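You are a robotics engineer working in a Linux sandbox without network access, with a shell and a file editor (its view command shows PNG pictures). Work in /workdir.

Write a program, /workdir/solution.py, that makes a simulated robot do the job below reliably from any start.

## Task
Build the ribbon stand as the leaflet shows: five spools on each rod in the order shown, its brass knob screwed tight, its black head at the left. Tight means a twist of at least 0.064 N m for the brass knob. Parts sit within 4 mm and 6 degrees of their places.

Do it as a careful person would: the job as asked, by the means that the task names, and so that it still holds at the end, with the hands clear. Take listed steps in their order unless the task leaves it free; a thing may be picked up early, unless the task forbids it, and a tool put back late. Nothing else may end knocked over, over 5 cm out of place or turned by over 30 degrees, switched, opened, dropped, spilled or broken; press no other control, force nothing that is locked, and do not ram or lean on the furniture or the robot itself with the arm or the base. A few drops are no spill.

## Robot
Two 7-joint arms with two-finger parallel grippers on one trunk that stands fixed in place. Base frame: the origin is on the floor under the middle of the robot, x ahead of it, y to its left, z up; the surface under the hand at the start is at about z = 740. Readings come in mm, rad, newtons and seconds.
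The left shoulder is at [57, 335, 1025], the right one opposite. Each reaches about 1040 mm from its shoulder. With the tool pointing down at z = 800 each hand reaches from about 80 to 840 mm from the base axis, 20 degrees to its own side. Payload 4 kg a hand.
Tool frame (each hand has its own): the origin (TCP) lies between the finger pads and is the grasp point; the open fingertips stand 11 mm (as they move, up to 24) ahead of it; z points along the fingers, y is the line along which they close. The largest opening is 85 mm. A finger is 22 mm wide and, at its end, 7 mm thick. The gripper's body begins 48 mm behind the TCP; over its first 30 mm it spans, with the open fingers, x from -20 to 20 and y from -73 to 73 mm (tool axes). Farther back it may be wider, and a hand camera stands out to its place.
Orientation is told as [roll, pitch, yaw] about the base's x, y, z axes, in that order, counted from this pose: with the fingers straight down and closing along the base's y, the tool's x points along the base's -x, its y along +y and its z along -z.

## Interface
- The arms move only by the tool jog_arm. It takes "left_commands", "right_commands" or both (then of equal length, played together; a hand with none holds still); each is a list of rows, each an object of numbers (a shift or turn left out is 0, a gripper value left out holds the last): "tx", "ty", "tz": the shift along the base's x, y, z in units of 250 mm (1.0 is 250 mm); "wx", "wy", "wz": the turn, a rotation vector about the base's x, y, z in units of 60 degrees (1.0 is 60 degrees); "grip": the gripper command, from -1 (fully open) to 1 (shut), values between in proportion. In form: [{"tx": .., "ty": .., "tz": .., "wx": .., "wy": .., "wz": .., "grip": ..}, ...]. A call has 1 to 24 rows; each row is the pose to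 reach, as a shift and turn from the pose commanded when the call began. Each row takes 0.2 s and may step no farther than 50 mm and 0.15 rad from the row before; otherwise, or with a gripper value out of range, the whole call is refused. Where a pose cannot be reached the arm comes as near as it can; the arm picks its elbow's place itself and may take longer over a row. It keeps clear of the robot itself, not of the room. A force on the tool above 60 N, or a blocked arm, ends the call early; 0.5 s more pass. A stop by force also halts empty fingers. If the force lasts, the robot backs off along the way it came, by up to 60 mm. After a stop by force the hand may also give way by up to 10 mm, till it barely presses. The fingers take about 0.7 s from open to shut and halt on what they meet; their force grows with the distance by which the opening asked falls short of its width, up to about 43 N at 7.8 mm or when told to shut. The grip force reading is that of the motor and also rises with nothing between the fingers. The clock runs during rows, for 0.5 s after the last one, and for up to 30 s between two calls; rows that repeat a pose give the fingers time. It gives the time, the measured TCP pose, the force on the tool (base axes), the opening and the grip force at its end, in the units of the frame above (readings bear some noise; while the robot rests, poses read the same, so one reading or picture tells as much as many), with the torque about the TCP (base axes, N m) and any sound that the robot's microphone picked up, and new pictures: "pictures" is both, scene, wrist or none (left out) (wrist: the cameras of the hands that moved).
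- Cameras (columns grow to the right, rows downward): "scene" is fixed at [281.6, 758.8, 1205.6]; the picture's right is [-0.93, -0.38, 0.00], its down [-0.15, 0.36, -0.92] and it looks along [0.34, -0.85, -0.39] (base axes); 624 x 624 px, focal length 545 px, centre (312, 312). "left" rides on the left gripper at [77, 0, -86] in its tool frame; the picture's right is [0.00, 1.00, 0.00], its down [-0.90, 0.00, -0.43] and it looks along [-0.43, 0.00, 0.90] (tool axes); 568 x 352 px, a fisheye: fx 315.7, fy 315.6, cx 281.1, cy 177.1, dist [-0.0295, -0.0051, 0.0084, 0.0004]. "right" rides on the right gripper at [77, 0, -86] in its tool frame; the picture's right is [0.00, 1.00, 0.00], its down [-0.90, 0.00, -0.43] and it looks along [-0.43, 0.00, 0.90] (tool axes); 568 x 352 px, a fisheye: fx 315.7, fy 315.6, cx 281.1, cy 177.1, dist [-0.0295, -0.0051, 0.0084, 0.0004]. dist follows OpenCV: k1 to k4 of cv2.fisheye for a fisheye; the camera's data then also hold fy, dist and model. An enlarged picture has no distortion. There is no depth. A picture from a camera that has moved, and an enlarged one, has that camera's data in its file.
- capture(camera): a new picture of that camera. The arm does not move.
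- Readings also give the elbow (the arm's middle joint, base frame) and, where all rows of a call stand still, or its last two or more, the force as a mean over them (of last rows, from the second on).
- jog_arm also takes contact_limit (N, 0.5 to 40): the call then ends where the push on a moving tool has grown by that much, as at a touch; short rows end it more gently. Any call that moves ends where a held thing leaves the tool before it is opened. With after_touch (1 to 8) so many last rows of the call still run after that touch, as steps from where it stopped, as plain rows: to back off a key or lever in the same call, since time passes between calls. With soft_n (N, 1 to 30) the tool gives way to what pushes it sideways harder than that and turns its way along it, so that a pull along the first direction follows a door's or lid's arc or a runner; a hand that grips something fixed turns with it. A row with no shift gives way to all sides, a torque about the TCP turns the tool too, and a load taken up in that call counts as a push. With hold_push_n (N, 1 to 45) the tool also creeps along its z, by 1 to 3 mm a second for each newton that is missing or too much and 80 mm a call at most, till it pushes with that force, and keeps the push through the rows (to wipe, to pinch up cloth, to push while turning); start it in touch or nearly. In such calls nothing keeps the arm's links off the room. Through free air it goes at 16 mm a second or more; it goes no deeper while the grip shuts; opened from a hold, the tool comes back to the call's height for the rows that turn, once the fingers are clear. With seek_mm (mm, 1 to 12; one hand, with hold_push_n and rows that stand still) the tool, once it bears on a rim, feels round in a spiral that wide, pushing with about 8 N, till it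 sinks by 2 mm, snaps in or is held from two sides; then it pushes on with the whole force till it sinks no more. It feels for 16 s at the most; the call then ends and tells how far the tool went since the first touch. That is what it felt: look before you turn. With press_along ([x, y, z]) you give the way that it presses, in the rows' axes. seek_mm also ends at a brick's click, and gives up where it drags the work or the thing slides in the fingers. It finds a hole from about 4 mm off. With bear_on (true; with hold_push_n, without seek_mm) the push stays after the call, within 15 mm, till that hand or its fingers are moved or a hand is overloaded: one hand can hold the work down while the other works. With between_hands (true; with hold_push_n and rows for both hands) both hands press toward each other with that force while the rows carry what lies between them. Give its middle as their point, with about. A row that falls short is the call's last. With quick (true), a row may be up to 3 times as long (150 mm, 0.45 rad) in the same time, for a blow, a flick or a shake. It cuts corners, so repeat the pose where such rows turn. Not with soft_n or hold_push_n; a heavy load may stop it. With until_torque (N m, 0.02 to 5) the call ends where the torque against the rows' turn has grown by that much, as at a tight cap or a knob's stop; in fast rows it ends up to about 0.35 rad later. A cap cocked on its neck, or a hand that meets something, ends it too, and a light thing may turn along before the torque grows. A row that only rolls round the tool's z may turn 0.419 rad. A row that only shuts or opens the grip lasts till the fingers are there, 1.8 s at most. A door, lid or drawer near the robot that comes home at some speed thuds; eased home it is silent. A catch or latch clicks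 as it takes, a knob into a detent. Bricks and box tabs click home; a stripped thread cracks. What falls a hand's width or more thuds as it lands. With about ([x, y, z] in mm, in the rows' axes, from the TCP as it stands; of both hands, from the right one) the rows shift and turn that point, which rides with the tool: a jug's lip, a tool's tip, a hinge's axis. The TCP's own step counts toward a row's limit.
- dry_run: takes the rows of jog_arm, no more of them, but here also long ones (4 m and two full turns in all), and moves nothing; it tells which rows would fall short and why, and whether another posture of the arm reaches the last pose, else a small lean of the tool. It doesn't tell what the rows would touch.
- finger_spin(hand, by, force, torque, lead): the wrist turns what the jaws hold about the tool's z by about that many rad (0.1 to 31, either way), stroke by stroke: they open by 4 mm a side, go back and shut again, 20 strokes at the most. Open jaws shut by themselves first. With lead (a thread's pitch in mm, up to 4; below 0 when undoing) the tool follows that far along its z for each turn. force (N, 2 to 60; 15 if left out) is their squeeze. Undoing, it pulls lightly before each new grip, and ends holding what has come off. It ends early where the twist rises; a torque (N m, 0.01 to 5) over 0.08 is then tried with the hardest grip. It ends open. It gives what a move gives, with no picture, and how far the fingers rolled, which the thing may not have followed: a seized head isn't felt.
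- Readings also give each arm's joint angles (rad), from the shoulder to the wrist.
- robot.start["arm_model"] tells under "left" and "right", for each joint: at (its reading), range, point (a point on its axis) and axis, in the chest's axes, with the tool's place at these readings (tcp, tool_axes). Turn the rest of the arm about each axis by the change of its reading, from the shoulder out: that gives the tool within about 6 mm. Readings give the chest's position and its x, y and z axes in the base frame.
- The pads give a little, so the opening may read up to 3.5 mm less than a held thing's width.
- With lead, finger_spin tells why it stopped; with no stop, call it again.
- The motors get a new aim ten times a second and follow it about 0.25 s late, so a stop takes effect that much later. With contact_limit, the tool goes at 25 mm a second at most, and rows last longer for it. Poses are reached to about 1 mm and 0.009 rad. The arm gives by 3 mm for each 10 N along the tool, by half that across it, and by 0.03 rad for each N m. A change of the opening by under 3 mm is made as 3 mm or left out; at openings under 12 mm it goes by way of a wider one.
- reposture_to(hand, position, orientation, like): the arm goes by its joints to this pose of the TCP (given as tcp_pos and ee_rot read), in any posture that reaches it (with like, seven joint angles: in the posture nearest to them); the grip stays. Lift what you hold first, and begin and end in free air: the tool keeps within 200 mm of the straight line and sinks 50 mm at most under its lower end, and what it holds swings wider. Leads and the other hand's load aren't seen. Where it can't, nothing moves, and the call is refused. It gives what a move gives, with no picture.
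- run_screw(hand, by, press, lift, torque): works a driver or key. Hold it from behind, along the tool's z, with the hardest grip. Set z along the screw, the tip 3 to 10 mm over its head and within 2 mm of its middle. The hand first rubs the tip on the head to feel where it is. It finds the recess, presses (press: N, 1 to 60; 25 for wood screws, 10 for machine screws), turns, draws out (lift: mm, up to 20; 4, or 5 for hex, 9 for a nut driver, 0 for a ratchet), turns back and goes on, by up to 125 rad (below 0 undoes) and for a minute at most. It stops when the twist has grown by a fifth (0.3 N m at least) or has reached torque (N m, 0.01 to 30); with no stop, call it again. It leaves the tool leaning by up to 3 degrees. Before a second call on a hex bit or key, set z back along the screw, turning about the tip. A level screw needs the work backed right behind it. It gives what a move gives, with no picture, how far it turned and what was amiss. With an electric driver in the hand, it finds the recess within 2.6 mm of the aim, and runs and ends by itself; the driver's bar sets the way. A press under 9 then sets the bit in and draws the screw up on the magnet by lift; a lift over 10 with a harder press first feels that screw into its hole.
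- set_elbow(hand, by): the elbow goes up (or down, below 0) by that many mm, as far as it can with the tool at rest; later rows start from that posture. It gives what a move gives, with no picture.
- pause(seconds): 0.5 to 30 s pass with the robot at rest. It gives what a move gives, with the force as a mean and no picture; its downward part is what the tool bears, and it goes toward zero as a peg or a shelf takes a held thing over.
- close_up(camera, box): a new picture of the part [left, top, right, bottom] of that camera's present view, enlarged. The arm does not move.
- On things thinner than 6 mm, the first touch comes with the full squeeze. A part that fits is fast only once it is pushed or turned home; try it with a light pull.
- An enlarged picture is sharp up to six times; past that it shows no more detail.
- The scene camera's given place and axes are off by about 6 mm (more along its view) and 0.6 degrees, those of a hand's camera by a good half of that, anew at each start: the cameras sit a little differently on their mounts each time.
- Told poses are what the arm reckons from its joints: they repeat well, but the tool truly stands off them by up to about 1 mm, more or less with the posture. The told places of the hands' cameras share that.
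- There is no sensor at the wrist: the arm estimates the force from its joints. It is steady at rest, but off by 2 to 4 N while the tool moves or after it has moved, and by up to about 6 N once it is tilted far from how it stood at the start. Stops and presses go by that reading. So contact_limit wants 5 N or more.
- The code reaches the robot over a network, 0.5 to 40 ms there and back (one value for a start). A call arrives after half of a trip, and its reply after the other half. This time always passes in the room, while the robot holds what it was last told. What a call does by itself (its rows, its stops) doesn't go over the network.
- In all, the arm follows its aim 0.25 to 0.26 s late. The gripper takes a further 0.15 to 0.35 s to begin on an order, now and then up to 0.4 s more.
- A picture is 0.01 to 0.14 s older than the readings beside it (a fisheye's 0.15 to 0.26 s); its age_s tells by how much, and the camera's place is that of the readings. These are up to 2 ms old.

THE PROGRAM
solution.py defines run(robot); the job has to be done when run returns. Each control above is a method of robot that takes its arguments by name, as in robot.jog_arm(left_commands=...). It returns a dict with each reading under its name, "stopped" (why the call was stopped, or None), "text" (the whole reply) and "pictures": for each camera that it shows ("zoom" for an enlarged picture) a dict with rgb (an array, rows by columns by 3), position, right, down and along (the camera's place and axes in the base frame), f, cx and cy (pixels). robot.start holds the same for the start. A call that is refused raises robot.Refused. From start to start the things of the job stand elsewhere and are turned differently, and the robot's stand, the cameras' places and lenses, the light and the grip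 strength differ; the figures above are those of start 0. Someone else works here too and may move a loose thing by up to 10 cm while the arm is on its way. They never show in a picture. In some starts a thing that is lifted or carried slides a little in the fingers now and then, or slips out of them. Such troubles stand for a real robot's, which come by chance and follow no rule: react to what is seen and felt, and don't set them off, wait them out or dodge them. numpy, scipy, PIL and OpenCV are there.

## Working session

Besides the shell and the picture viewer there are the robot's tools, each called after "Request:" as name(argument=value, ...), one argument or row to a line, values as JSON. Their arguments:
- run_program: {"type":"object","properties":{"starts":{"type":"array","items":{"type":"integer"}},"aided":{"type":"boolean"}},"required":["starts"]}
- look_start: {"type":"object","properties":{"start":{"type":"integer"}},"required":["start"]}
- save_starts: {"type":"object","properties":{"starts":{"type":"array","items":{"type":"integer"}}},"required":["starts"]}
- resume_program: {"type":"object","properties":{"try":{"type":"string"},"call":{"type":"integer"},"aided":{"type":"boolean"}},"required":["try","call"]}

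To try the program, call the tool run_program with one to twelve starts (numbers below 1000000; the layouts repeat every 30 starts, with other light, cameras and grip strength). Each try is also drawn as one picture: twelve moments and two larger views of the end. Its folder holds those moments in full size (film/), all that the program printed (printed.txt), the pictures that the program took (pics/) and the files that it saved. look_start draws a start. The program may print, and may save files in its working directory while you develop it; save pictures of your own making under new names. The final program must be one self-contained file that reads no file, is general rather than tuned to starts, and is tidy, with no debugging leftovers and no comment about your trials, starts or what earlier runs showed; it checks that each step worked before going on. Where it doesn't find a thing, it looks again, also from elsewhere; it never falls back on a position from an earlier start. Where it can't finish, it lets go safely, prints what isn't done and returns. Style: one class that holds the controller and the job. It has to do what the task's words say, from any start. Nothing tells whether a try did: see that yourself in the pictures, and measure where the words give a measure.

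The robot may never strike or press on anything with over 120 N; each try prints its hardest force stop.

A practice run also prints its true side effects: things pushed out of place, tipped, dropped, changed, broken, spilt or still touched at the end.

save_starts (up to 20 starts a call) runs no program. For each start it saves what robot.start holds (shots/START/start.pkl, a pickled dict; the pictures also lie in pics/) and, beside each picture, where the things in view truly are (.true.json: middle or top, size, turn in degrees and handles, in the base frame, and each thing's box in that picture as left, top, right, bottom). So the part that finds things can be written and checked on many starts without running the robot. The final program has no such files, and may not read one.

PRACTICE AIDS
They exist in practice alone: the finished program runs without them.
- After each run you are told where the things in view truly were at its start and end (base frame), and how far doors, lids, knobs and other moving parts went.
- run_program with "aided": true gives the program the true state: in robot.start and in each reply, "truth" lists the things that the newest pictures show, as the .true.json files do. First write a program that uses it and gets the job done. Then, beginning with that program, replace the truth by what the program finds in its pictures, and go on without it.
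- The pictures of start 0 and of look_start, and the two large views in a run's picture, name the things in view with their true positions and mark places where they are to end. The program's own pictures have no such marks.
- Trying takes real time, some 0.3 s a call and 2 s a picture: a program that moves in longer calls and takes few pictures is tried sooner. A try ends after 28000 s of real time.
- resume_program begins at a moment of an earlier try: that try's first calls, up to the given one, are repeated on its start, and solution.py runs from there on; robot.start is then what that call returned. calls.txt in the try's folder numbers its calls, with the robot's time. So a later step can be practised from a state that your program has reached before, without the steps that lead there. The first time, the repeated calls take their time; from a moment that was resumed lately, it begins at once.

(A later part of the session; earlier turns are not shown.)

```bash
cd /workdir && cat src/00_head* src/10_eyes*
```

```text
"""Builds the ribbon stand of the leaflet: two panels, two rods with five spools each, two knobs.

Lengths are in mm and poses are 4 x 4 matrices in the robot's base frame. A round part has its
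origin in the middle of its underside and z along its axis. The base has its origin in the middle
of its top, x to the right and y to the rear; a panel has the same axes, with its origin between
the shoulders that rest on the base.
"""
from functools import lru_cache
from itertools import islice, product
from types import SimpleNamespace

import cv2
import numpy as np
from scipy.ndimage import map_coordinates
from scipy.optimize import least_squares
from scipy.spatial.transform import Rotation

TABLE = 740.0
BENCH = ((330, 930), (-680, 620))
UP = np.array([0.0, 0.0, 1.0])
SIDE = {"left": 1, "right": -1}
UPPER_ARM, FOREARM, HAND = 421.0, 314.0, 310.0

# A knob's height on its rod after the first stroke of the wrist and when it is home; the stroke and its advance.
STARTED, SEATED = 148.0, 143.0
STROKE, SINK = 5.2, 0.83

# The leaflet: for each rod its name, the height and depth of its notches, and its spools from the head on.
ROWS = [("front rod", (-40, 50.5), ("red", "orange", "yellow", "green", "teal")),
        ("rear rod", (40, 105), ("black", "blue", "purple", "pink", "white"))]

# Colours of the ribbons, as multiples of the mat's red, green and blue.
RIBBONS = {
    "red": (1.19, 0.39, 0.42), "orange": (1.45, 0.82, 0.48), "yellow": (1.45, 1.17, 0.51),
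    "green": (0.53, 0.92, 0.51), "teal": (0.38, 0.84, 0.92), "black": (0.40, 0.37, 0.39),
    "blue": (0.45, 0.54, 1.08), "purple": (0.82, 0.43, 0.99), "pink": (1.45, 0.93, 1.12),
    "white": (1.55, 1.43, 1.43),
}


# ---- Poses

def pose(p=(0, 0, 0), turn=(0, 0, 0)):
    T = np.eye(4)
    T[:3, :3], T[:3, 3] = Rotation.from_rotvec(turn).as_matrix(), p
    return T


def yawed(x, y, z, yaw):
    return pose((x, y, z), (0, 0, yaw))


def aimed(p, tilt, bearing=0.0):
    """The tool at p, pointing down and tilted by so many degrees toward the bearing, where its camera is."""
    return yawed(*p, bearing) @ pose(turn=(0, -np.radians(tilt), 0)) @ pose(turn=(np.pi, 0, 0))


def raised(T, height):
    return pose(height * UP) @ T


def drawn_back(T, distance):
    return T @ pose(-distance * UP)


def shifted(T, frame, step):
    """T after a shift and turn, given as six numbers in the axes of a frame."""
    return frame @ pose(step[:3], step[3:]) @ inverse(frame) @ T


def apply(T, points):
    return np.asarray(points, float) @ np.swapaxes(T[..., :3, :3], -1, -2) + (
        T[:3, 3] if T.ndim == 2 else T[..., None, :3, 3])


def inverse(T):
    return np.linalg.inv(T)


def turn_between(A, B):
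    return Rotation.from_matrix(B[:3, :3] @ A[:3, :3].T).as_rotvec()


def length(v):
    return np.linalg.norm(v, axis=-1)


def apart(A, B):
    return length(A[..., :3, 3] - B[..., :3, 3])


def unit(v):
    return v / np.maximum(length(v), 1e-9)[..., None]


def heading(v):
    return np.arctan2(v[..., 1], v[..., 0])


def wrap(angle):
    return (angle + np.pi) % (2 * np.pi) - np.pi


def straight(A, B, pitch=40.0):
    """Poses on the straight way from A to B, without A."""
    turn = turn_between(A, B)
    count = int(max(apart(A, B) / pitch, length(turn) / 0.13)) + 1
    return [pose(A[:3, 3] + s * (B - A)[:3, 3], s * turn) @ pose(-A[:3, 3]) @ A
            for s in np.arange(1, count + 1) / count]


# ---- The arm with its elbow up, for places of the wrist that are counted from the shoulder

def forearm(wrist):
    """The forearm's axes: z along it, x down and y to the left."""
    reach = length(wrist)
    slope = np.arccos(wrist[..., 2] / reach) + np.arccos(
        np.clip((FOREARM ** 2 + reach ** 2 - UPPER_ARM ** 2) / (2 * FOREARM * reach), -1, 1))
    angles = np.stack([heading(wrist), slope], -1)
    return Rotation.from_euler("ZY", angles.reshape(-1, 2)).as_matrix().reshape(*wrist.shape, 3)


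def wrist_joints(wrist, tools):
    """The swing, the bend and the twist of the wrist for these tool poses."""
    M = np.swapaxes(forearm(wrist), -1, -2) @ tools[..., :3, :3]
    return np.stack([heading(M[..., 2]), np.arccos(np.clip(M[..., 2, 2], -1, 1)), -heading(M[..., 2, :])], -1)


def within_reach(wrist):
    """The wrist's place, shifted level so that the arm is neither stretched out nor has its elbow over the shoulder."""
    radius, z = length(wrist[..., :2])[..., None], wrist[..., 2:]
    near = np.maximum(330, 100 + np.sqrt(np.maximum(FOREARM ** 2 - (408 - z) ** 2, 0)))
    far = np.sqrt(np.maximum(724 ** 2 - z ** 2, 1))
    return np.concatenate([wrist[..., :2] * np.clip(radius, near, far) / radius, z], -1)


# ---- Shapes
# A solid is (pose, half sizes, round). An edge sample is (point, tangent, two directions that have to face
# the camera for it to show, by how much); a flank sample is (point on a cylinder's axis, axis, a radius).

def circle(radius, count=24):
    a = np.arange(count) * 2 * np.pi / count
    return radius * np.c_[np.cos(a), np.sin(a), 0 * a]


def rings(radii, z):
    return np.concatenate([circle(r, 16) + z * UP for r in radii])


def grid(xs, ys, zs=0.0):
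    return np.stack(np.meshgrid(xs, ys, zs, indexing="ij"), -1).reshape(-1, 3).astype(float)


def box(xs, ys, zs):
    span = np.array([xs, ys, zs], float)
    return pose(span.mean(1)), np.ptp(span, axis=1) / 2, False


def drum(radius, low, high):
    return box((-radius, radius), (-radius, radius), (low, high))[:2] + (True,)


def placed(T, solids):
    return [(T @ P, half, is_round) for P, half, is_round in solids]


def gap(solids, points, beyond=30.0):
    """Distance from each point to the nearest solid, below zero inside it, and no more than beyond."""
    flat = points.reshape(-1, 3)
    least = np.full(len(flat), beyond)
    x, y, z = np.ascontiguousarray(flat.T)
    for T, half, is_round in solids:
        mid, span = T[:3, 3], np.abs(T[:3, :3]) @ half + beyond
        near = np.flatnonzero(z < mid[2] + span[2])
        near = near[(np.abs(x[near] - mid[0]) < span[0]) & (np.abs(y[near] - mid[1]) < span[1])]
        if len(near):
            q = np.abs((flat[near] - mid) @ T[:3, :3])
            q = np.c_[length(q[:, :2]), q[:, 2]] - half[1:] if is_round else q - half
            least[near] = np.minimum(least[near], length(np.maximum(q, 0)) + np.minimum(q.max(1), 0))
    return least.reshape(points.shape[:-1])


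def skin(solids, pitch=11.0):
    """Points all over the surface of these solids."""
    points = []
    for T, half, is_round in solids:
        lattice = grid(*[np.linspace(-1, 1, int(2 * h / pitch) + 2) for h in half])
        lattice = lattice[np.abs(lattice).max(1) == 1]
        if is_round:
            lattice[:, :2] = unit(lattice[:, :2]) * np.abs(lattice[:, :2]).max(1, keepdims=True)
        points.append(apply(T, lattice * half))
    return np.concatenate(points)


def edge(points, tangents, first, second, margin=0.0):
    return np.stack(np.broadcast_arrays(points, tangents, first, second, margin * UP), 1)


def ring(radius, z, face, side=0, count=32):
    """A circle seen from above (face 1) or below (-1): its near side (1), its far side (-1) or all of it."""
    out = circle(1, count)
    return edge(radius * out + z * UP, np.cross(UP, out), face * UP, side * out if side else face * UP, 0.2 * (not side))


def rim(radius, z, face, count=32):
    """The end of a cylinder, where it forms the outline."""
    return np.concatenate([ring(radius, z, face, -1, count), ring(radius, z, -face, 1, count)])


def line(a, b, first, second=None, pitch=4.0, inset=1.5):
    """A straight marking on a face, or the corner between two faces, given by their normals."""
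    a, b = np.array(a, float), np.array(b, float)
    along = np.linspace(inset, length(b - a) - inset, max(2, int(length(b - a) / pitch)))
    looks = [(first, first, 0.2)] if second is None else [(first, -second), (-first, second), (first, second, 0.35)]
    return np.concatenate([edge(a + along[:, None] * unit(b - a), unit(b - a), *look) for look in looks])


def rectangle(x, y, half_x, half_y, z=0.0, face=1, wall=False, inset=1.5):
    corners = np.array([(1, -1, 0), (1, 1, 0), (-1, 1, 0), (-1, -1, 0)]) * (half_x, half_y, 0) + (x, y, z)
    return np.concatenate([line(a, b, face * UP, np.cross(unit(b - a), UP) if wall else None, inset=inset)
                           for a, b in zip(corners, np.roll(corners, -1, 0))])


def shape(solids, edges=(), flanks=()):
    return SimpleNamespace(
        solids=solids, edges=np.concatenate([np.zeros((0, 5, 3)), *edges]),
        flanks=np.reshape([[z * UP, UP, (radius, 0, 0)] for radius, low, high, pitch in flanks
                           for z in np.arange(low, high, pitch)], (-1, 3, 3)))


def hull(form):
    return np.r_[skin(form.solids), form.edges[:, 0]]


def depth(form, T):
    """How far a shape in this pose reaches into the table."""
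    return TABLE - apply(T, hull(form))[:, 2].min()


def part(kind, name, T, *parts):
    """A thing of the job: its pose (None while it is missing), where it may be then, and what is mounted on it."""
    return SimpleNamespace(kind=kind, name=name, T=T, guesses=[], parts=list(parts))


def capped(thing):
    return any(mounted.kind == "knob" for mounted in thing.parts)


def spools_on(thing):
    return [mounted for mounted in thing.parts if mounted.kind == "spool"]


def sort_of(thing):
    return "loaded rod" if capped(thing) else thing.kind


def has_yaw(thing, T):
    return thing.kind in ("base", "panel") or abs(T[2, 2]) < 0.99


def shape_of(thing):
    """A thing's shape, with all that is mounted on it. Under a knob the spools have play, so their edges don't count."""
    own = SHAPES["white spool" if thing.name == "white" else thing.kind]
    whole = SimpleNamespace(**vars(own))
    for mounted in thing.parts:
        inner = shape_of(mounted)
        whole.solids = whole.solids + placed(mounted.T, inner.solids)
        for name in ("flanks",) if mounted.kind == "spool" and capped(thing) else ("edges", "flanks"):
            samples = getattr(inner, name) @ mounted.T[:3, :3].T
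            samples[:, 0] += mounted.T[:3, 3]
            setattr(whole, name, np.concatenate([getattr(whole, name), samples]))
    return whole


def middle(thing, T):
    return apply(T, skin(shape_of(thing).solids).mean(0))


def panel_shape():
    right = np.array([1.0, 0, 0])
    corners = np.array([(0, y, z) for y, z in (
        (-64, 0), (-64, 69), (-50.5, 69), (-47.5, 65), (-47.5, 44), (-32.5, 44), (-32.5, 65), (-29.5, 69),
        (-13.5, 69), (18, 123), (29.5, 123), (32.5, 119), (32.5, 99), (47.5, 99), (47.5, 119), (50.5, 123),
        (64, 123), (64, 0))])
    normals = np.cross(right, unit(np.diff(corners, axis=0)))
    faces = [line(a + 4.5 * s * right, b + 4.5 * s * right, s * right, n)
             for a, b, n in zip(corners, corners[1:], normals) for s in (-1, 1)]
    across = [line(c - 4.5 * right, c + 4.5 * right, m, n, pitch=1.5)
              for c, m, n in zip(corners[1:], normals, normals[1:])]
    blocks = [box((-4.5, 4.5), ys, zs) for ys, zs in (
        ((-64, 64), (0, 44)), ((-64, -48.5), (0, 69)), ((-31.5, 64), (0, 69)), ((18, 64), (0, 99)),
        ((18, 31.5), (0, 123)), ((48.5, 64), (0, 123)), ((-48, -28), (-16, 0)), ((2, 48), (-16, 0)))]
    slope = pose((0, 14.3, 89), (-0.528, 0, 0)), np.array([4.5, 14, 31]), False
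    return shape(blocks + [slope], faces + across)


def finger_edges(s):
    seen = unit(np.array([1, -0.3 * s, -1]))
    return [line((x, s * y, -25), (x, s * y, 5), seen, pitch=2) for x, y in ((-11, 42.6), (11, 44), (11, 49.1))] + [
        line((-6, s * 42.6, 10.5), (6, s * 42.6, 10.5), seen, pitch=1),
        line((10.3, s * 43.1, 7.9), (10.3, s * 48.6, 7.9), seen, pitch=0.5, inset=0.5)]


def hand_solids(opening):
    """Body, camera, wrist and then the fingers with their linkage, in the tool's frame."""
    tip, w = 24 - 13 * (opening / 85) ** 2.6, opening / 2
    solids = [box((-22, 22), (-42, 42), (-130, -55)), box((-56, -20), (-25, 25), (-112, -68)),
              box((20, 105), (-20, 20), (-125, -88)), box((20, 95), (-48, 48), (-175, -135)),
              drum(47, -360, -130)]
    for s in (-1, 1):
        solids += [box((-11, 11), (s * w, s * (w + 7)), (tip - 38, tip)),
                   box((-9, 9), (s * (w + 5), s * (w + 13)), (tip - 40, tip - 14)),
                   box((-14, 14), (s * (w + 2), s * (w + 24)), (tip - 62, tip - 40)),
                   box((-20, 20), (s * 10, s * (56 + opening / 5)), (-100, tip - 60))]
    return solids


@lru_cache(maxsize=None)
def hand_skin(opening):
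    solids = hand_solids(opening)
    points = skin(solids)
    return points[gap(solids, points) > -1]


SLOTS = [(x, y, half) for x in (-67, 67) for y, half in ((25, 23.5), (-38, 10.5))]
SPOOL_ENDS = [ring(r, 11 + 11 * f, f, side, count) for f in (1, -1) for r, side, count in ((26.8, -1, 32), (6, 0, 16))]
SHAPES = {
    "spool": shape([drum(26, 0, 22)], SPOOL_ENDS + [
        ring(r, 11 + z * f, f, side, count) for f in (1, -1)
        for r, z, side, count in ((21.6, 11, 0, 32), (10.9, 11, 0, 20), (26.9, 9.7, 1, 32), (25.8, -9.4, 1, 32))],
        [(26, 5, 19, 6)]),
    "white spool": shape([drum(26, 0, 22)], SPOOL_ENDS + [ring(26.8, 11 - 11 * f, f, 1) for f in (1, -1)]),
    "knob": shape([drum(12, 0, 3), drum(7, 3, 16), drum(13.8, 16, 27), drum(12.5, 27, 28)],
                  [rim(13.3, 27.7, 1), rim(13.7, 16, -1), rim(12, 3, 1), rim(11.8, 0, -1), ring(3, 0, -1, count=12)],
                  [(7, 5, 15, 3), (13.9, 17, 27, 2)]),
    "rod": shape([drum(19, 0, 12), drum(7, 12, 25), drum(12, 25, 28), drum(5, 28, 142), drum(3, 142, 152)],
                 [rim(18.7, 11.5, 1), rim(18.8, 0, -1), rim(2.1, 152, 1, 12)],
                 [(19, 2, 11, 2), (5, 30, 140, 4), (2.9, 143, 150, 1.5)]),
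    "base": shape([box((-95, 95), (-75, 75), (-18, 0))],
                  [rectangle(x, y, 5, half) for x, y, half in SLOTS]
                  + [rectangle(0, -62.3, 30, 8), rectangle(0, 0, 95, 75, inset=10),
                     rectangle(0, 0, 95, 75, -18, -1, wall=True, inset=10)]),
    "panel": panel_shape(),
    "groove": shape([box((-19, 19), (-60, 60), (-22, 8))]),
    "leaflet": shape([box((-148, 148), (-210, 210), (-80, 0))], [rectangle(0, 0, 148, 210, inset=10)]),
    "fingers": shape([], finger_edges(-1) + finger_edges(1)),
}


# ---- Looks

def ramp(value, low, high):
    return np.clip((value - low) / (high - low), 0, 1)


def trait(name, colours):
    """How much of a trait each cell shows, in pictures that have been laid flat on a level grid."""
    red, blue = colours[..., 0], colours[..., 2]
    warmth = (red - blue) / (red + blue + 0.1)
    if name == "light":
        return np.minimum(colours.min(-1), 1.4)
    if name == "edge":
        return ramp(length(np.concatenate(np.gradient(colours, axis=(1, 2)), -1)), 0.05, 0.12)
    if name in RIBBONS:
        return ramp(length(unit(colours) - unit(np.array(RIBBONS[name]))), 0.2, 0.05) * trait("thing", colours)
    if name.endswith("thing"):
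        grey = colours.mean(-1)
< truncated lines 368-420 >
...rn=np.radians(turn))
    points = apply(T, hull(form))
    return pose(height * UP - points.min(0) - np.ptp(points, axis=0) * (0.5, 0.5, 0)) @ T


def fallen_lies(thing):
    """The lies of a fallen thing.

    It is known by its section at half its height, a rod also by its ribbons, and a spool by its face if that is up.
    """
    mark, falls = FALLS[sort_of(thing)]
    form = shape_of(thing)
    for turn, height in falls:
        T = resting(form, turn, height)
        if thing.kind == "spool" and T[2, 2] > 0.5:
            marks = [(name, weight, np.rint(apply(T, at) / (1, 1, 4)) * (1, 1, 4))
                     for name, weight, at in LIES["spool"][0][3]]
        else:
            x, y, z = apply(T, hull(form)).max(0)
            section = grid(np.arange(-x - 14, x + 14, 3), np.arange(-y - 14, y + 14, 3), round((height + z) / 2))
            room = gap(placed(T, form.solids), section)
            marks = [(mark, 1, section[room < 0]), (mark, -1, section[(room > 6) & (room < 14)])]
            marks += [(spool.name, 0.4, grid([-5, 0, 5], [-8, 0, 8], z - 2) + (T @ spool.T @ (0, 0, 11, 1))[:3] * (1, 1, 0))
                      for spool in spools_on(thing)]
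            if thing.kind == "panel" and z - height < 20:
                marks = [(mark, 0.6, section[room < 0]), (mark, -0.3, section[(room > 6) & (room < 14)]),
                         ("edge", 1, section[np.abs(room) < 1.6]), ("edge", -1, section[room < -4])]
        yield T, 180 * has_yaw(thing, T), 0.3, marks


# ---- Grasps

def grasp(tool, width, opening, run_in, cost=0.0, mounts=True, feel=0):
    """The tool's pose on a part, the width that it grips, its opening before and the length of its approach.

    A grasp that doesn't mount serves only to stand the part up or to move it on the table. For a flat part the
    fingers feel their way on by so many mm, down to what it lies on.
    """
    return SimpleNamespace(tool=tool, width=width, opening=opening, run_in=run_in, cost=cost, mounts=mounts, feel=feel)


GRASPS = {
    "spool": [grasp(aimed((-4, 0, 25), 42), 53, 72, 55)] + [
        grasp(aimed((-tilt / 10, 0, 25), tilt), 53, 72, 45, mounts=False) for tilt in (0, 20)],
    "knob": [grasp(aimed((0, 0, 27), 0), 27.5, 45, 45)] + [
        grasp(tool, 27.5, 45, 45, mounts=False) for tool in (
            aimed((-3, 0, 29), 25), aimed((-14, 0, 31), 55), aimed((-14, 0, 23), 85),
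            pose(28 * UP, (np.pi, 0, 0)) @ aimed((-15, 0, 25), 55))],
    "screwing": grasp(aimed((0, 0, 181), 0), 27.5, 60, 40),
    "panel": [grasp(aimed((0, 15, 91), tilt, np.pi / 2), 9, 30, 60, abs(tilt - 10) / 100) for tilt in range(-30, 51, 10)]
    + [grasp(aimed((0, y, z), tilt, np.pi / 2), 9, 30, 60, mounts=False)
       for y, z, tilt in ((-52, 35, 55), (-55, 35, 75), (52, 80, -45), (55, 80, -65))]
    + [grasp(aimed((-25 * s, y, z), 90, (1 - s) * np.pi / 2) @ roll, width, width + 8, 40, mounts=False, feel=8)
       for s in (-1, 1) for y, z, width in ((-55.7, 59, 16.5), (55.7, 114, 16.5), (-38, -15, 20.5))
       for roll in (pose(), yawed(0, 0, 0, np.pi))],
    "rod": [grasp(aimed((0, 0, 164), 0), 6, 30, 30), grasp(aimed((-8, 0, 166), 30), 6, 30, 30),
            grasp(aimed((-13, 0, 52), 70), 10, 30, 40, mounts=False)],
    "loaded rod": [grasp(aimed((-4, 0, 90), tilt), 53, 72, 55, abs(tilt - 70) / 100) for tilt in (60, 70, 80, 88)]
    + [grasp(aimed((-4, 0, z), 88), width, width + 14, 55, abs(z - 85) / 100, mounts=False)
       for z, width in ((6, 38), (40, 53), (128, 53), (164, 27.5))],
    "base": [grasp(aimed((x, 25 - s * tilt / 4, 19 + tilt / 10), tilt, s * np.pi / 2), 23, 30, 40)
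             for x in (-85.3, 85.3) for s in (-1, 1) for tilt in (0, 20)],
}

# The poses, in a part's own frame, in which it looks the same.
SPINS = np.array([yawed(0, 0, 0, np.radians(a)) for a in range(0, 360, 10)])
TURNS = {"spool": np.r_[SPINS, pose(22 * UP, (np.pi, 0, 0)) @ SPINS], "knob": SPINS, "rod": SPINS,
         "panel": SPINS[:1], "base": SPINS[:1]}

# Tool poses from which a hand camera has a good view of the origin.
LOOKOUTS = np.r_[SPINS @ aimed((-20, 0, 230), 10), SPINS @ aimed((-130, 0, 230), 40)]
CAMERA = np.array([[77.0, 0, -86]])
PARKED = {hand: aimed((450, 570 * side, TABLE + 280), 10) for hand, side in SIDE.items()}


class RibbonStand:
    """The controller of both arms and their cameras, and the job."""

    class Setback(Exception):
        """A step didn't go as it should."""

    def __init__(self, robot):
        self.robot = robot
        self.reading = robot.start
        chest = pose(robot.start["chest position"])
        chest[:3, :3] = np.transpose(robot.start["chest axes"])
        self.shoulder = {hand: apply(chest, (60, 335 * side, 0)) for hand, side in SIDE.items()}
        self.mount = {hand: pose() for hand in SIDE}
        self.mat = {}
        names = [("base", "base"), *[(kind, kind) for kind in ("panel", "rod", "knob")] * 2,
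                 *[("spool", colour) for colour in RIBBONS]]
        self.things = [part(kind, name, None) for kind, name in names]
        self.base = self.things[0]
        self.fixtures = []
        self.failed = []
        self.front = 450.0
        self.hand = "left"
        self.held = None

    def tool(self, hand):
        T = pose(self.reading[hand + "_tcp_pos"])
        T[:3, :3] = Rotation.from_euler("xyz", self.reading[hand + "_ee_rot"]).as_matrix() * (-1, 1, -1)
        return T

    def joints(self, hand):
        return self.reading[hand + "_joint angles"]

    def opening(self, hand):
        return self.reading[hand + "_width"]

    def standing(self):
        """The things whose places are known and which aren't in a hand."""
        return [thing for thing in self.things if thing.T is not None and not (self.held and thing is self.held.thing)]

    def solids(self, *left_out):
        """All that is known to stand on the table."""
        things = [thing for thing in self.things if thing.T is not None and not any(thing is t for t in left_out)]
        return self.fixtures + [solid for thing in things for solid in placed(thing.T, shape_of(thing).solids)]

    # ---- Cameras

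    def view(self, hand):
        """A hand camera's newest picture, with the fingers in front of it and its colours relative to the mat."""
        picture = self.reading["pictures"][hand]
        told = pose(picture["position"])
        told[:3, :3] = np.transpose([picture["right"], picture["down"], picture["along"]])
        view = SimpleNamespace(hand=hand, told=told, lens=picture, rgb=picture["rgb"].astype(np.float32),
                               tool=self.tool(hand), fingers=placed(self.tool(hand), hand_solids(self.opening(hand))[5:]))
        view.blind = np.zeros(view.rgb.shape[:2], np.uint8)
        load = self.held.thing if self.held and hand == self.hand else None
        for T, half, _ in view.fingers + (placed(load.T, shape_of(load).solids) if load else []):
            corners = apply(T, grid(*[(-h - 1, h + 1) for h in half]))
            cv2.fillConvexPoly(view.blind, cv2.convexHull(self.project(view, corners).astype(np.int32)), 1)
        seen = self.sample(view, grid(np.arange(350, 850, 8), np.arange(-560, 520, 8), TABLE))
        seen = seen[np.isfinite(seen[:, 0])]
        if hand in self.mat:
            seen = seen[np.abs(unit(seen) - unit(self.mat[hand])).max(1) < 0.03]
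        mat = np.median(seen, axis=0) if len(seen) > 20 else self.mat.get(hand, np.full(3, 170.0))
        self.mat.setdefault(hand, mat)
        view.rgb /= mat.astype(np.float32)
        view.ceiling = 255 / mat
        return view

    def camera(self, view):
        return view.told @ self.mount[view.hand]

    def project(self, view, points):
        T, lens = self.camera(view), view.lens
        v = (points - T[:3, 3]) @ T[:3, :3]
        r = np.maximum(length(v[..., :2]), 1e-6)
        angle = np.minimum(np.arctan2(r, v[..., 2]), 1.4)
        spread = angle * np.polyval([*lens["dist"][::-1], 1], angle ** 2)
        return v[..., :2] * (spread / r)[..., None] * (lens["f"], lens["fy"]) + (lens["cx"] - 0.5, lens["cy"] - 0.5)

    @staticmethod
    def in_frame(view, pixels):
        return ((pixels > 2) & (pixels < np.array(view.blind.shape[::-1]) - 3)).all(-1)

    def sample(self, view, points):
        """The colours seen toward these points, NaN where the picture doesn't show them."""
        pixels = self.project(view, points)
        seen = self.in_frame(view, pixels)
        seen[seen] = view.blind[tuple(np.rint(pixels[seen]).astype(int).T[::-1])] == 0
        colours = np.full(points.shape, np.nan, np.float32)
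        colours[seen] = self.colours(view, pixels[seen])
        return colours

    @staticmethod
    def colours(view, pixels):
        at = np.moveaxis(pixels[..., ::-1], -1, 0)
        return np.stack([map_coordinates(view.rgb[..., c], at, order=1, mode="nearest") for c in range(3)], -1)

    # ---- Fitting a part's edges to pictures

    def visible_edges(self, view, form, T, others):
        """Points and tangents, in the part's frame, of the outlines and markings that this view shows."""
        eye = apply(inverse(T), self.camera(view)[:3, 3])
        facing = np.einsum("nij,nj->in", form.edges[:, 2:4], unit(eye - form.edges[:, 0]))
        shows = facing.min(0) > length(form.edges[:, 4])
        centre, axis, radius = form.flanks[:, 0], form.flanks[:, 1], length(form.flanks[:, 2])[:, None]
        aside = unit(np.cross(axis, eye - centre))
        away = np.cross(aside, axis)
        sine = np.minimum(radius / ((eye - centre) * away).sum(1, keepdims=True), 1)
        edges = np.concatenate([form.edges[shows, :2]] + [
            np.stack([centre + radius * (sine * away + s * np.sqrt(1 - sine ** 2) * aside), axis], 1) for s in (-1, 1)])
        sight = unit(eye - edges[:, 0])
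        keep = (np.abs((edges[:, 1] * sight).sum(1)) < 0.985) & self.in_frame(view, self.project(view, apply(T, edges[:, 0])))
        edges, sight = edges[keep], sight[keep]
        steps = np.minimum(np.r_[2:40:2, 40:260:4], length(eye - edges[:, 0])[:, None] - 25)
        rays = edges[:, None, 0] + sight[:, None] * steps[..., None]
        keep = gap(form.solids, rays, 2.0).min(1) > -0.5
        keep &= gap(list(others) + view.fingers * bool(form.solids), apply(T, rays), 2.0).min(1) > 0.5
        return edges[keep]

    def combs(self, models, T, frame, steps, reach):
        """For each edge sample: the contrast on a line across it, how each step moves it there, its pixels per mm."""
        contrast, slope, scale = [], [], []
        for view, model in models:
            points = model[:, 0]
            pixels = self.project(view, apply(T, points))
            along = unit(self.project(view, apply(T, points + 0.1 * model[:, 1])) - pixels)
            normal = along[:, ::-1] * (1, -1)
            comb = pixels[:, None] + np.arange(-reach - 0.75, reach + 0.8, 0.5)[:, None] * normal[:, None]
            colours = sum(self.colours(view, comb + s * along[:, None]) for s in (-0.6, 0.6)) / 2
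            contrast.append(length(colours[:, 3:] - colours[:, :-3]))
            moved = self.project(view, apply(np.array([shifted(T, frame, 0.01 * step) for step in steps]), points))
            slope.append(100 * ((moved - pixels) * normal).sum(2).T)
            scale.append(view.lens["f"] / length(apply(T, points) - view.told[:3, 3]))
        return np.concatenate(contrast), np.concatenate(slope), np.concatenate(scale)

    @staticmethod
    def best_shift(contrast, slope, span):
        """Coarse search, over the three freedoms that show most, for the shift that meets the strongest edges."""
        moves = np.abs(slope).mean(0) * span
        tries = np.zeros((1, slope.shape[1]))
        for k in np.argsort(-moves)[:3]:
            count = int(min(moves[k] * 1.5, 7))
            values = span * np.arange(-count, count + 1) / max(count, 1)
            tries = (tries[:, None] + values[:, None] * np.eye(slope.shape[1])[k]).reshape(-1, slope.shape[1])
        wide = 2 * int(moves.max() / 7) + 1
        contrast = cv2.blur(cv2.dilate(np.minimum(contrast, 0.35), np.ones((1, wide), np.uint8)), (3, 1))
        at = np.rint(2 * tries @ slope.T).astype(int) + contrast.shape[1] // 2
        inside = np.clip(at, 0, contrast.shape[1] - 1)
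        met = contrast[np.arange(len(slope)), inside] * (at == inside)
        return tries[np.argmax(met.mean(1) * (1 - 0.03 * (tries ** 2).sum(1)))]

    def fit(self, views, form, T, slack, others=(), frame=None):
        """Moves a shape till its edges lie on those of the pictures.

        slack tells how far off the pose may be, in mm and rad along and about the axes of the frame, which are
        level if none is given. Returns the pose and the share of its visible edges that were found, which is NaN
        if too few are in view.
        """
        if frame is None:
            frame = pose(apply(T, np.mean(form.edges[:, 0], axis=0)))
        steps = np.diag(slack)[np.flatnonzero(slack)]
        start, x = T, np.zeros(len(steps))
        for stage, (span, reach) in enumerate(((1, 40), (0.25, 12), (0, 3), (0, 2), (0, 2))):
            if stage in (0, 2):
                models = [(view, self.visible_edges(view, form, T, others)) for view in views]
                models = [(view, model) for view, model in models if len(model) > 10]
            if not models:
                return start, np.nan
            contrast, slope, scale = self.combs(models, T, frame, steps, reach)
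            if span:
                x = x + self.best_shift(contrast, slope, span)
            else:
                peak = contrast[:, 1:-1].argmax(1) + 1
                before, top, after = (contrast[np.arange(len(peak)), peak + k] for k in (-1, 0, 1))
                found = (top >= before) & (top >= after) & (top > 0.07)
                miss = peak / 2 - reach + 0.25 * (before - after) / np.minimum(before - 2 * top + after, -1e-6) * found
                allowed, change = np.maximum(1 if len(views) == 1 else 1.4, 0.5 * scale), 0 * x
                for width in (2.0, 1.0, 0.6, 0.6):
                    weight = found * np.minimum(top / 0.2, 1) / (1 + ((miss - slope @ change) / allowed / width) ** 2) ** 2
                    weighted = slope.T * weight / allowed ** 2
                    change = np.linalg.solve(weighted @ slope + np.eye(len(x)), weighted @ miss - x)
                x = x + change
            T = shifted(start, frame, x @ steps)
        return T, np.mean(found & (np.abs(miss - slope @ change) < allowed))

    def locate(self, views, thing, T, reach=7):
        """Fits a thing that rests near this pose. Its height is known, so a fitted one only takes up camera errors."""
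        fitted, share = self.fit(views, shape_of(thing), T, (reach, reach, 1, 0, 0, 0.009 * reach * has_yaw(thing, T)),
                                 self.solids(thing))
        return raised(fitted, T[2, 3] - fitted[2, 3]), share

    @staticmethod
    def best(fits):
        return max(fits, key=lambda fit: np.nan_to_num(fit[1]))
```

```bash
cd /workdir && sed -n 360,425p src/00_head.py; cat src/12_find.py
```

```text
    if name == "light":
        return np.minimum(colours.min(-1), 1.4)
    if name == "edge":
        return ramp(length(np.concatenate(np.gradient(colours, axis=(1, 2)), -1)), 0.05, 0.12)
    if name in RIBBONS:
        return ramp(length(unit(colours) - unit(np.array(RIBBONS[name]))), 0.2, 0.05) * trait("thing", colours)
    if name.endswith("thing"):
        grey = colours.mean(-1)
        return np.max([ramp(np.ptp(colours, axis=-1) / (grey + 0.05), 0.035, 0.07), ramp(grey, 1.15, 1.3),
                       ramp(grey, 0.7, 0.5)], axis=0)
    if name == "dark":
        return ramp(colours.max(-1), 0.8, 0.6) * ramp(np.abs(warmth), 0.2, 0.1)
    if name == "brass":
        return np.maximum(ramp(warmth, 0.04, 0.12), ramp(red, 1.1, 1.2))
    return ramp(warmth, -0.05, -0.2) if name == "blue" else ramp(warmth, 0.05, 0.13)


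def on_panel(points, xs=(0,)):
    return np.array([(x, y, z + 22) for x in xs for y, z in points], float)


PANEL_WOOD = [(56, 116), (24, 116), (58, 92), (38, 92), (10, 92), (-22, 62), (-56, 62), (0, 62), (30, 62), (58, 62)]
PANEL_AIR = [(-12, 92), (-35, 92), (-58, 92), (0, 116), (-25, 116), (-56, 116), (74, 116), (74, 62), (-74, 62)]

# How each part can lie: its pose over the table, by how many degrees it may be turned either way, the least score
# of a find, and the marks that it is found by, as (trait, weight, points over the table).
LIES = {
    "base": [(pose(18 * UP), 180, 0.9, [
        ("wood", 1, np.r_[grid([-84, -45, 0, 45, 84], [-40, 0, 35, 66], 18), grid([-84, -50, 50, 84], [-66], 18)]),
        ("wood", -0.7, np.r_[grid([-106, 106], [-60, -20, 20, 60], 18), grid([-80, -30, 30, 80], [-86, 86], 18)]),
        ("dark", 0.3, grid([-67, 67], [-38, 10, 25, 40], 18)),
        ("blue", 0.6, grid([-26, -13, 0, 13, 26], [-62], 18))])],
    "panel": [(pose(22 * UP), 180, 0.7, [
        ("solid wood", 1, on_panel(PANEL_WOOD)), ("solid wood", -0.5, on_panel(PANEL_WOOD, (-16, 16))),
        ("solid wood", -0.5, on_panel(PANEL_AIR)), ("dark", 0.8, grid([-13, 13], [-50, -25, 0, 25, 50], 30)),
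        ("dark", -0.4, grid([-13, 13], [-72, 72], 30))])],
    "spool": [(pose(), 0, 0.4, [("light", 1, rings([8.3], 22)), ("light", -1, rings([0, 2.5], 22)),
                                ("light", 0.5, rings([24], 22)), ("light", -0.5, rings([31], 22))])],
    "rod": [(pose(), 0, 0.35, [("dark", 1, rings([11, 16], 10)), ("dark", -1, rings([24, 29], 10))])],
    "knob": [(pose(), 0, 0.45, [("brass", 1, rings([4, 10], 28)), ("brass", -1, rings([22, 27], 28))])],
    "leaflet": [(pose((74, 0, 131), (0, -np.pi / 3, 0)), 45, 0.2, [
        ("thing", weight, np.concatenate([grid([0.58 * z - ahead], ys, z) for z in (20, 60)]))
        for weight, ahead, ys in ((1, 0, range(-190, 191, 20)), (-0.5, 0, (-240, -225, 225, 240)),
                                  (-0.5, 25, range(-190, 191, 20)))])],
}

# How a part may lie after a fall: the trait that it is found by, and each turn (degrees) and height over the table.
FALLS = {
    "spool": ("solid thing", [((0, 24, 0), 0), ((0, 36, 0), 0), ((0, 0, 0), 20), ((0, 90, 0), 0)]),
    "knob": ("brass", [((0, 84, 0), 0), ((180, 0, 0), 0)]),
    "panel": ("solid wood", [((0, 90 * s, 0), height) for s in (-1, 1) for height in (0, 20)]
              + [((90 * s, 0, 0), height) for s in (-1, 0, 1) for height in (0, 18)]),
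    "rod": ("solid thing", [((0, 96.5, 0), 0)]),
    "loaded rod": ("solid thing", [((0, 90, 0), 0)]),
    "base": ("", []),
}


def resting(form, turn, height=0):
    """The pose in which a shape, turned by so many degrees, rests over the origin."""
    T = pose(turn=np.radians(turn))
    points = apply(T, hull(form))
    return pose(height * UP - points.min(0) - np.ptp(points, axis=0) * (0.5, 0.5, 0)) @ T


def fallen_lies(thing):

    # ---- Finding the parts

    def candidates(self, views, lie, area, count):
        """The poses in this area (x range, y range) that best meet the marks of a part that lies so."""
        rest, turns, least, marks = lie
        cell = 3.0 if turns else 2.0
        half = int(max(length(points[:, :2]).max() for _, _, points in marks) / cell) + 2
        xs, ys = (np.arange(low - half * cell, high + half * cell, cell) for low, high in area)
        layers = {}
        for z in {z for _, _, points in marks for z in points[:, 2]}:
            colours = np.array([self.sample(view, grid(xs, ys, TABLE + z).reshape(len(xs), -1, 3)) for view in views])
            for name in {name for name, _, points in marks if z in points[:, 2]}:
                shown = trait(name, colours)
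                seen = np.isfinite(shown)
                fused = (np.where(seen, shown, 1).min(0) if name.startswith("solid")
                         else np.nansum(shown, axis=0) / np.maximum(seen.sum(0), 1))
                layers[name, z] = np.where(seen.any(0), fused, 1.0 if name == "light" else 0.3).astype(np.float32)
        yaws = np.radians(np.arange(-turns, turns + 1, 5))
        scores = np.zeros((len(yaws), len(xs), len(ys)), np.float32)
        for score, yaw in zip(scores, yaws):
            kernels = {key: np.zeros((2 * half + 1, 2 * half + 1), np.float32) for key in layers}
            for name, weight, points in marks:
                cells = np.rint(apply(yawed(0, 0, 0, yaw), points)[:, :2] / cell).astype(int) + half
                for (i, j), z in zip(cells, points[:, 2]):
                    kernels[name, z][i, j] += weight / len(points)
            score += sum(cv2.filter2D(layers[key], -1, kernels[key]) for key in layers)
        best = np.pad(scores.max(0)[half:-half, half:-half], half)
        best[gap(self.solids(), grid(xs, ys, TABLE + max(z for _, z in layers)), 2.0).reshape(best.shape) < 1] = 0
        found = []
        while len(found) < count and best.max() > least:
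            i, j = np.unravel_index(best.argmax(), best.shape)
            found.append(yawed(xs[i], ys[j], TABLE, yaws[scores[:, i, j].argmax()]) @ rest)
            cv2.circle(best, (int(j), int(i)), int(24 / cell), 0, -1)
        return found

    def ribbon(self, views, T):
        """The name of the colour that a spool shows upward, or None if it doesn't look like a spool.

        The cameras cut off what is brighter than the white rims, so the known colours are cut off alike.
        """
        def colours(view, points):
            seen = self.sample(view, apply(T, points))
            return seen[np.isfinite(seen[:, 0])]

        side = 26 * T[2, :3] + grid([-3, 0, 3], [-3, 0, 3], [8, 11, 14])
        seen = [(colours(view, rings([14, 18], 22)), colours(view, rings([8.4, 24], 22))) if T[2, 2] > 0.5
                else (colours(view, side), view.ceiling[None]) for view in views]
        seen = [(band, rims) for band, rims in seen if len(band) and len(rims)]
        if sum(len(band) for band, _ in seen) < 10:
            return None
        white = np.median(np.concatenate([rims for _, rims in seen]), axis=0)
        if white.min() < 0.75 or white.min() < 0.72 * white.max():
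            return None
        gains, misses = np.linspace(0.8, 1.2, 9), 0
        for band, rims in seen:
            shades = np.minimum(np.array(list(RIBBONS.values()))[:, None] * gains[:, None], np.percentile(rims, 65, axis=0))
            misses += len(band) * (length(shades - np.median(band, axis=0)) + 0.3 * np.abs(gains - 1)).min(1)
        return list(RIBBONS)[misses.argmin()]

    def shows_hole(self, views, T):
        """Whether most views show a dark spot at this pose's origin, as the underside of a knob has."""
        votes = [(inner.min() < 0.6 * np.median(outer)) - 0.5 for inner, outer in (
            [self.sample(view, apply(T, rings(radii, 0)))[:, 0] for radii in ([0, 1.5], [7])] for view in views)
            if np.isfinite(outer).all()]
        return sum(votes) > 0

    def calibrate(self, views):
        """Finds how the hand cameras sit on their mounts: from spools and slots in several views, and the fingers."""
        sights, marks, far, near = [], [], [], []
        for view in views:
            for T in self.candidates([view], LIES["spool"][0], BENCH, 12):
                T, share = self.fit([view], SHAPES["spool"], T, (3, 3, 0, 0, 0, 0))
                if share > 0.7 and self.ribbon([view], T):
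                    sights.append((view, apply(T, 22 * UP), 22))
        for T in self.candidates(views, LIES["base"][0], BENCH, 1):
            for view in views:
                seen, share = self.fit([view], SHAPES["base"], T, (8, 8, 4, 0, 0, 0.06))
                slots = apply(seen, [(x, y, 0) for x, y, _ in SLOTS])
                if share > 0.6:
                    sights += [(view, slot, 18) for slot in slots[np.isfinite(self.sample(view, slots)[:, 0])]]
        for view, point, height in sights:
            same = [k for k, mark in enumerate(marks) if length(mark - point) < 20]
            if not same:
                marks.append(np.r_[point[:2], TABLE + height])
            far.append((view, same[0] if same else len(marks) - 1, self.project(view, point)))
        marks = np.reshape(marks, (-1, 3))

        def misses(x):
            self.mount = {hand: pose(3 * v[:3], 0.006 * v[3:]) for hand, v in zip(SIDE, np.split(x[:12], 2))}
            points = marks + np.c_[x[12:].reshape(-1, 2), np.zeros(len(marks))]
            return np.concatenate([x[:12]] + [2 * (self.project(view, points[k]) - pixel) for view, k, pixel in far]
                                  + [2 * (self.project(view, pads) - pixels).ravel() for view, pads, pixels in near])

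        x = least_squares(misses, np.zeros(12 + 2 * len(marks)), loss="soft_l1").x
        misses(x)
        pads = grid([0], [-43, 43], [-20, 8])
        for view in views:
            T, share = self.fit([view], SHAPES["fingers"], view.tool, (3, 3, 3, 0, 0, 0), frame=view.tool)
            if share > 0.85:
                near.append((view, apply(view.tool, pads), self.project(view, apply(T, pads))))
        misses(least_squares(misses, x, loss="soft_l1").x)

    def find_leaflet(self, views):
        """Notes where the leaflet leans behind the parts, so that the hands keep off it."""
        form = SHAPES["leaflet"]
        fits = [self.fit(views, form, T, (18, 18, 0, 0, 0, 0.06), frame=pose(apply(T, (-148, 0, 0))))
                for T in self.candidates(views, LIES["leaflet"][0], ((650, 1000), (-350, 350)), 8)]
        fits = [(T, share) for T, share in fits if gap(self.solids(), apply(T, skin(form.solids))).min() > -5]
        if fits:
            self.fixtures += placed(self.best(fits)[0], form.solids)

    @staticmethod
    def lies(thing):
        """How a thing may lie. A rod that stands with parts on it is known by the topmost of them."""
        if thing.kind == "rod" and thing.parts:
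            top = thing.parts[-1]
            _, _, least, marks = LIES[top.kind][0]
            return [(pose(), 0, 0.7 * least, [(name, weight, apply(top.T, at)) for name, weight, at in marks])]
        return [(rest, turns, least * (0.5 if thing.parts else 1), marks) for rest, turns, least, marks in LIES[thing.kind]]

    def missing(self):
        return [thing for thing in self.things if thing.T is None]

    def lose(self, thing, *guesses):
        thing.guesses, thing.T = [*guesses, thing.T], None

    def fit_fallen(self, views, thing, T):
        """Fits a fallen thing. A large one may have come to rest with one side on something else."""
        form, slack = shape_of(thing), (6, 6, 4, 0.15, 0.15, 0.2)
        T, share = self.fit(views, form, T, slack)
        for lean, least in ((0.25, 0.35), (0, 0.5), (0, 0.6)) if thing.kind in ("panel", "rod") else ():
            if least < share < 0.88:
                leans = [shifted(T, pose(middle(thing, T)), np.r_[0, 0, 0, turn]) for turn in circle(lean, 6 * (lean > 0))]
                starts = [T] + [raised(L, depth(form, L)) for L in leans]
                T, share = self.best([(T, share)] + [self.fit(views, form, start, slack) for start in starts])
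        sunk = depth(form, T)
        shown = any(self.in_frame(view, self.project(view, middle(thing, T))) for view in views)
        return raised(T, sunk * (sunk > -3)), share * (shown and sunk < 4)

    def sighting(self, views, thing, T, fallen=False, others=()):
        """Fits a thing near this pose. Returns the pose and the credit that the fit deserves."""
        ribbons = [(thing.name, T)] if thing.kind == "spool" else [
            (spool.name, T @ spool.T) for spool in spools_on(thing) if T[2, 2] < 0.5]
        if 2 * sum(self.ribbon(views, at) == name for name, at in ribbons) < len(ribbons):
            return T, 0
        T, share = (self.fit_fallen(views, thing, T) if fallen else
                    self.fit(views, shape_of(thing), T, (6, 6, 0, 0, 0, 0.1 * has_yaw(thing, T)), others))
        if thing.kind == "knob" and T[2, 2] > 0.9 and self.shows_hole(views, raised(T, 28)):
            return T, 0
        least = 0.4 if len(ribbons) > 1 else 0.55 if fallen else 0.3 if ribbons else 0.5
        return T, (share - 0.06 * fallen) * (share > least)

    def is_new(self, thing, T):
        """Whether a thing seen in this pose is none of those whose places are known."""
        return all(length(middle(other, other.T) - middle(thing, T)) > 20 for other in self.standing()
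                   if (other.kind == "panel") == (thing.kind == "panel"))

    def has_room(self, thing, T):
        """Whether a thing could be there, among the others. A panel's foot may be in the rack."""
        solids = placed(T, shape_of(thing).solids)
        points = np.r_[skin(solids), [P[:3, 3] for P, _, _ in solids]]
        points = points[(points[:, 2] > TABLE + 35) | (thing.kind != "panel" or T[2, 2] < 0.9)]
        return gap(self.solids(), points).min() > -5 and self.is_new(thing, T)

    def detect(self, views, least=0.0):
        """Gives each missing thing the pose at which these views show it best. One that was lost may have fallen."""
        finds, spots = [], {}
        for thing in self.missing() if views else ():
            sightings = [self.sighting(views, thing, T, others=self.solids()) for T in thing.guesses]
            fits = [(T, credit * self.is_new(thing, T)) for T, credit in sightings]
            for fallen in (False, True):
                if fallen and (not thing.guesses or self.best(fits)[1] > 0.85):
                    break
                key, count = (thing.kind, len(thing.parts), fallen), 16 if thing.kind in ("spool", "knob") else 6
                if key not in spots:
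                    lies = fallen_lies(thing) if fallen else self.lies(thing)
                    spots[key] = [T for lie in lies for T in self.candidates(views, lie, BENCH, count)]
                sightings = [self.sighting(views, thing, T, fallen) for T in spots[key]]
                fits += [(T, credit) for T, credit in sightings if credit > 0 and self.has_room(thing, T)]
            finds += [(credit, T, thing) for T, credit in fits if credit > least]
        for _, T, thing in sorted(finds, key=lambda find: -find[0]):
            if thing.T is None and self.is_new(thing, T):
                thing.T = T
```

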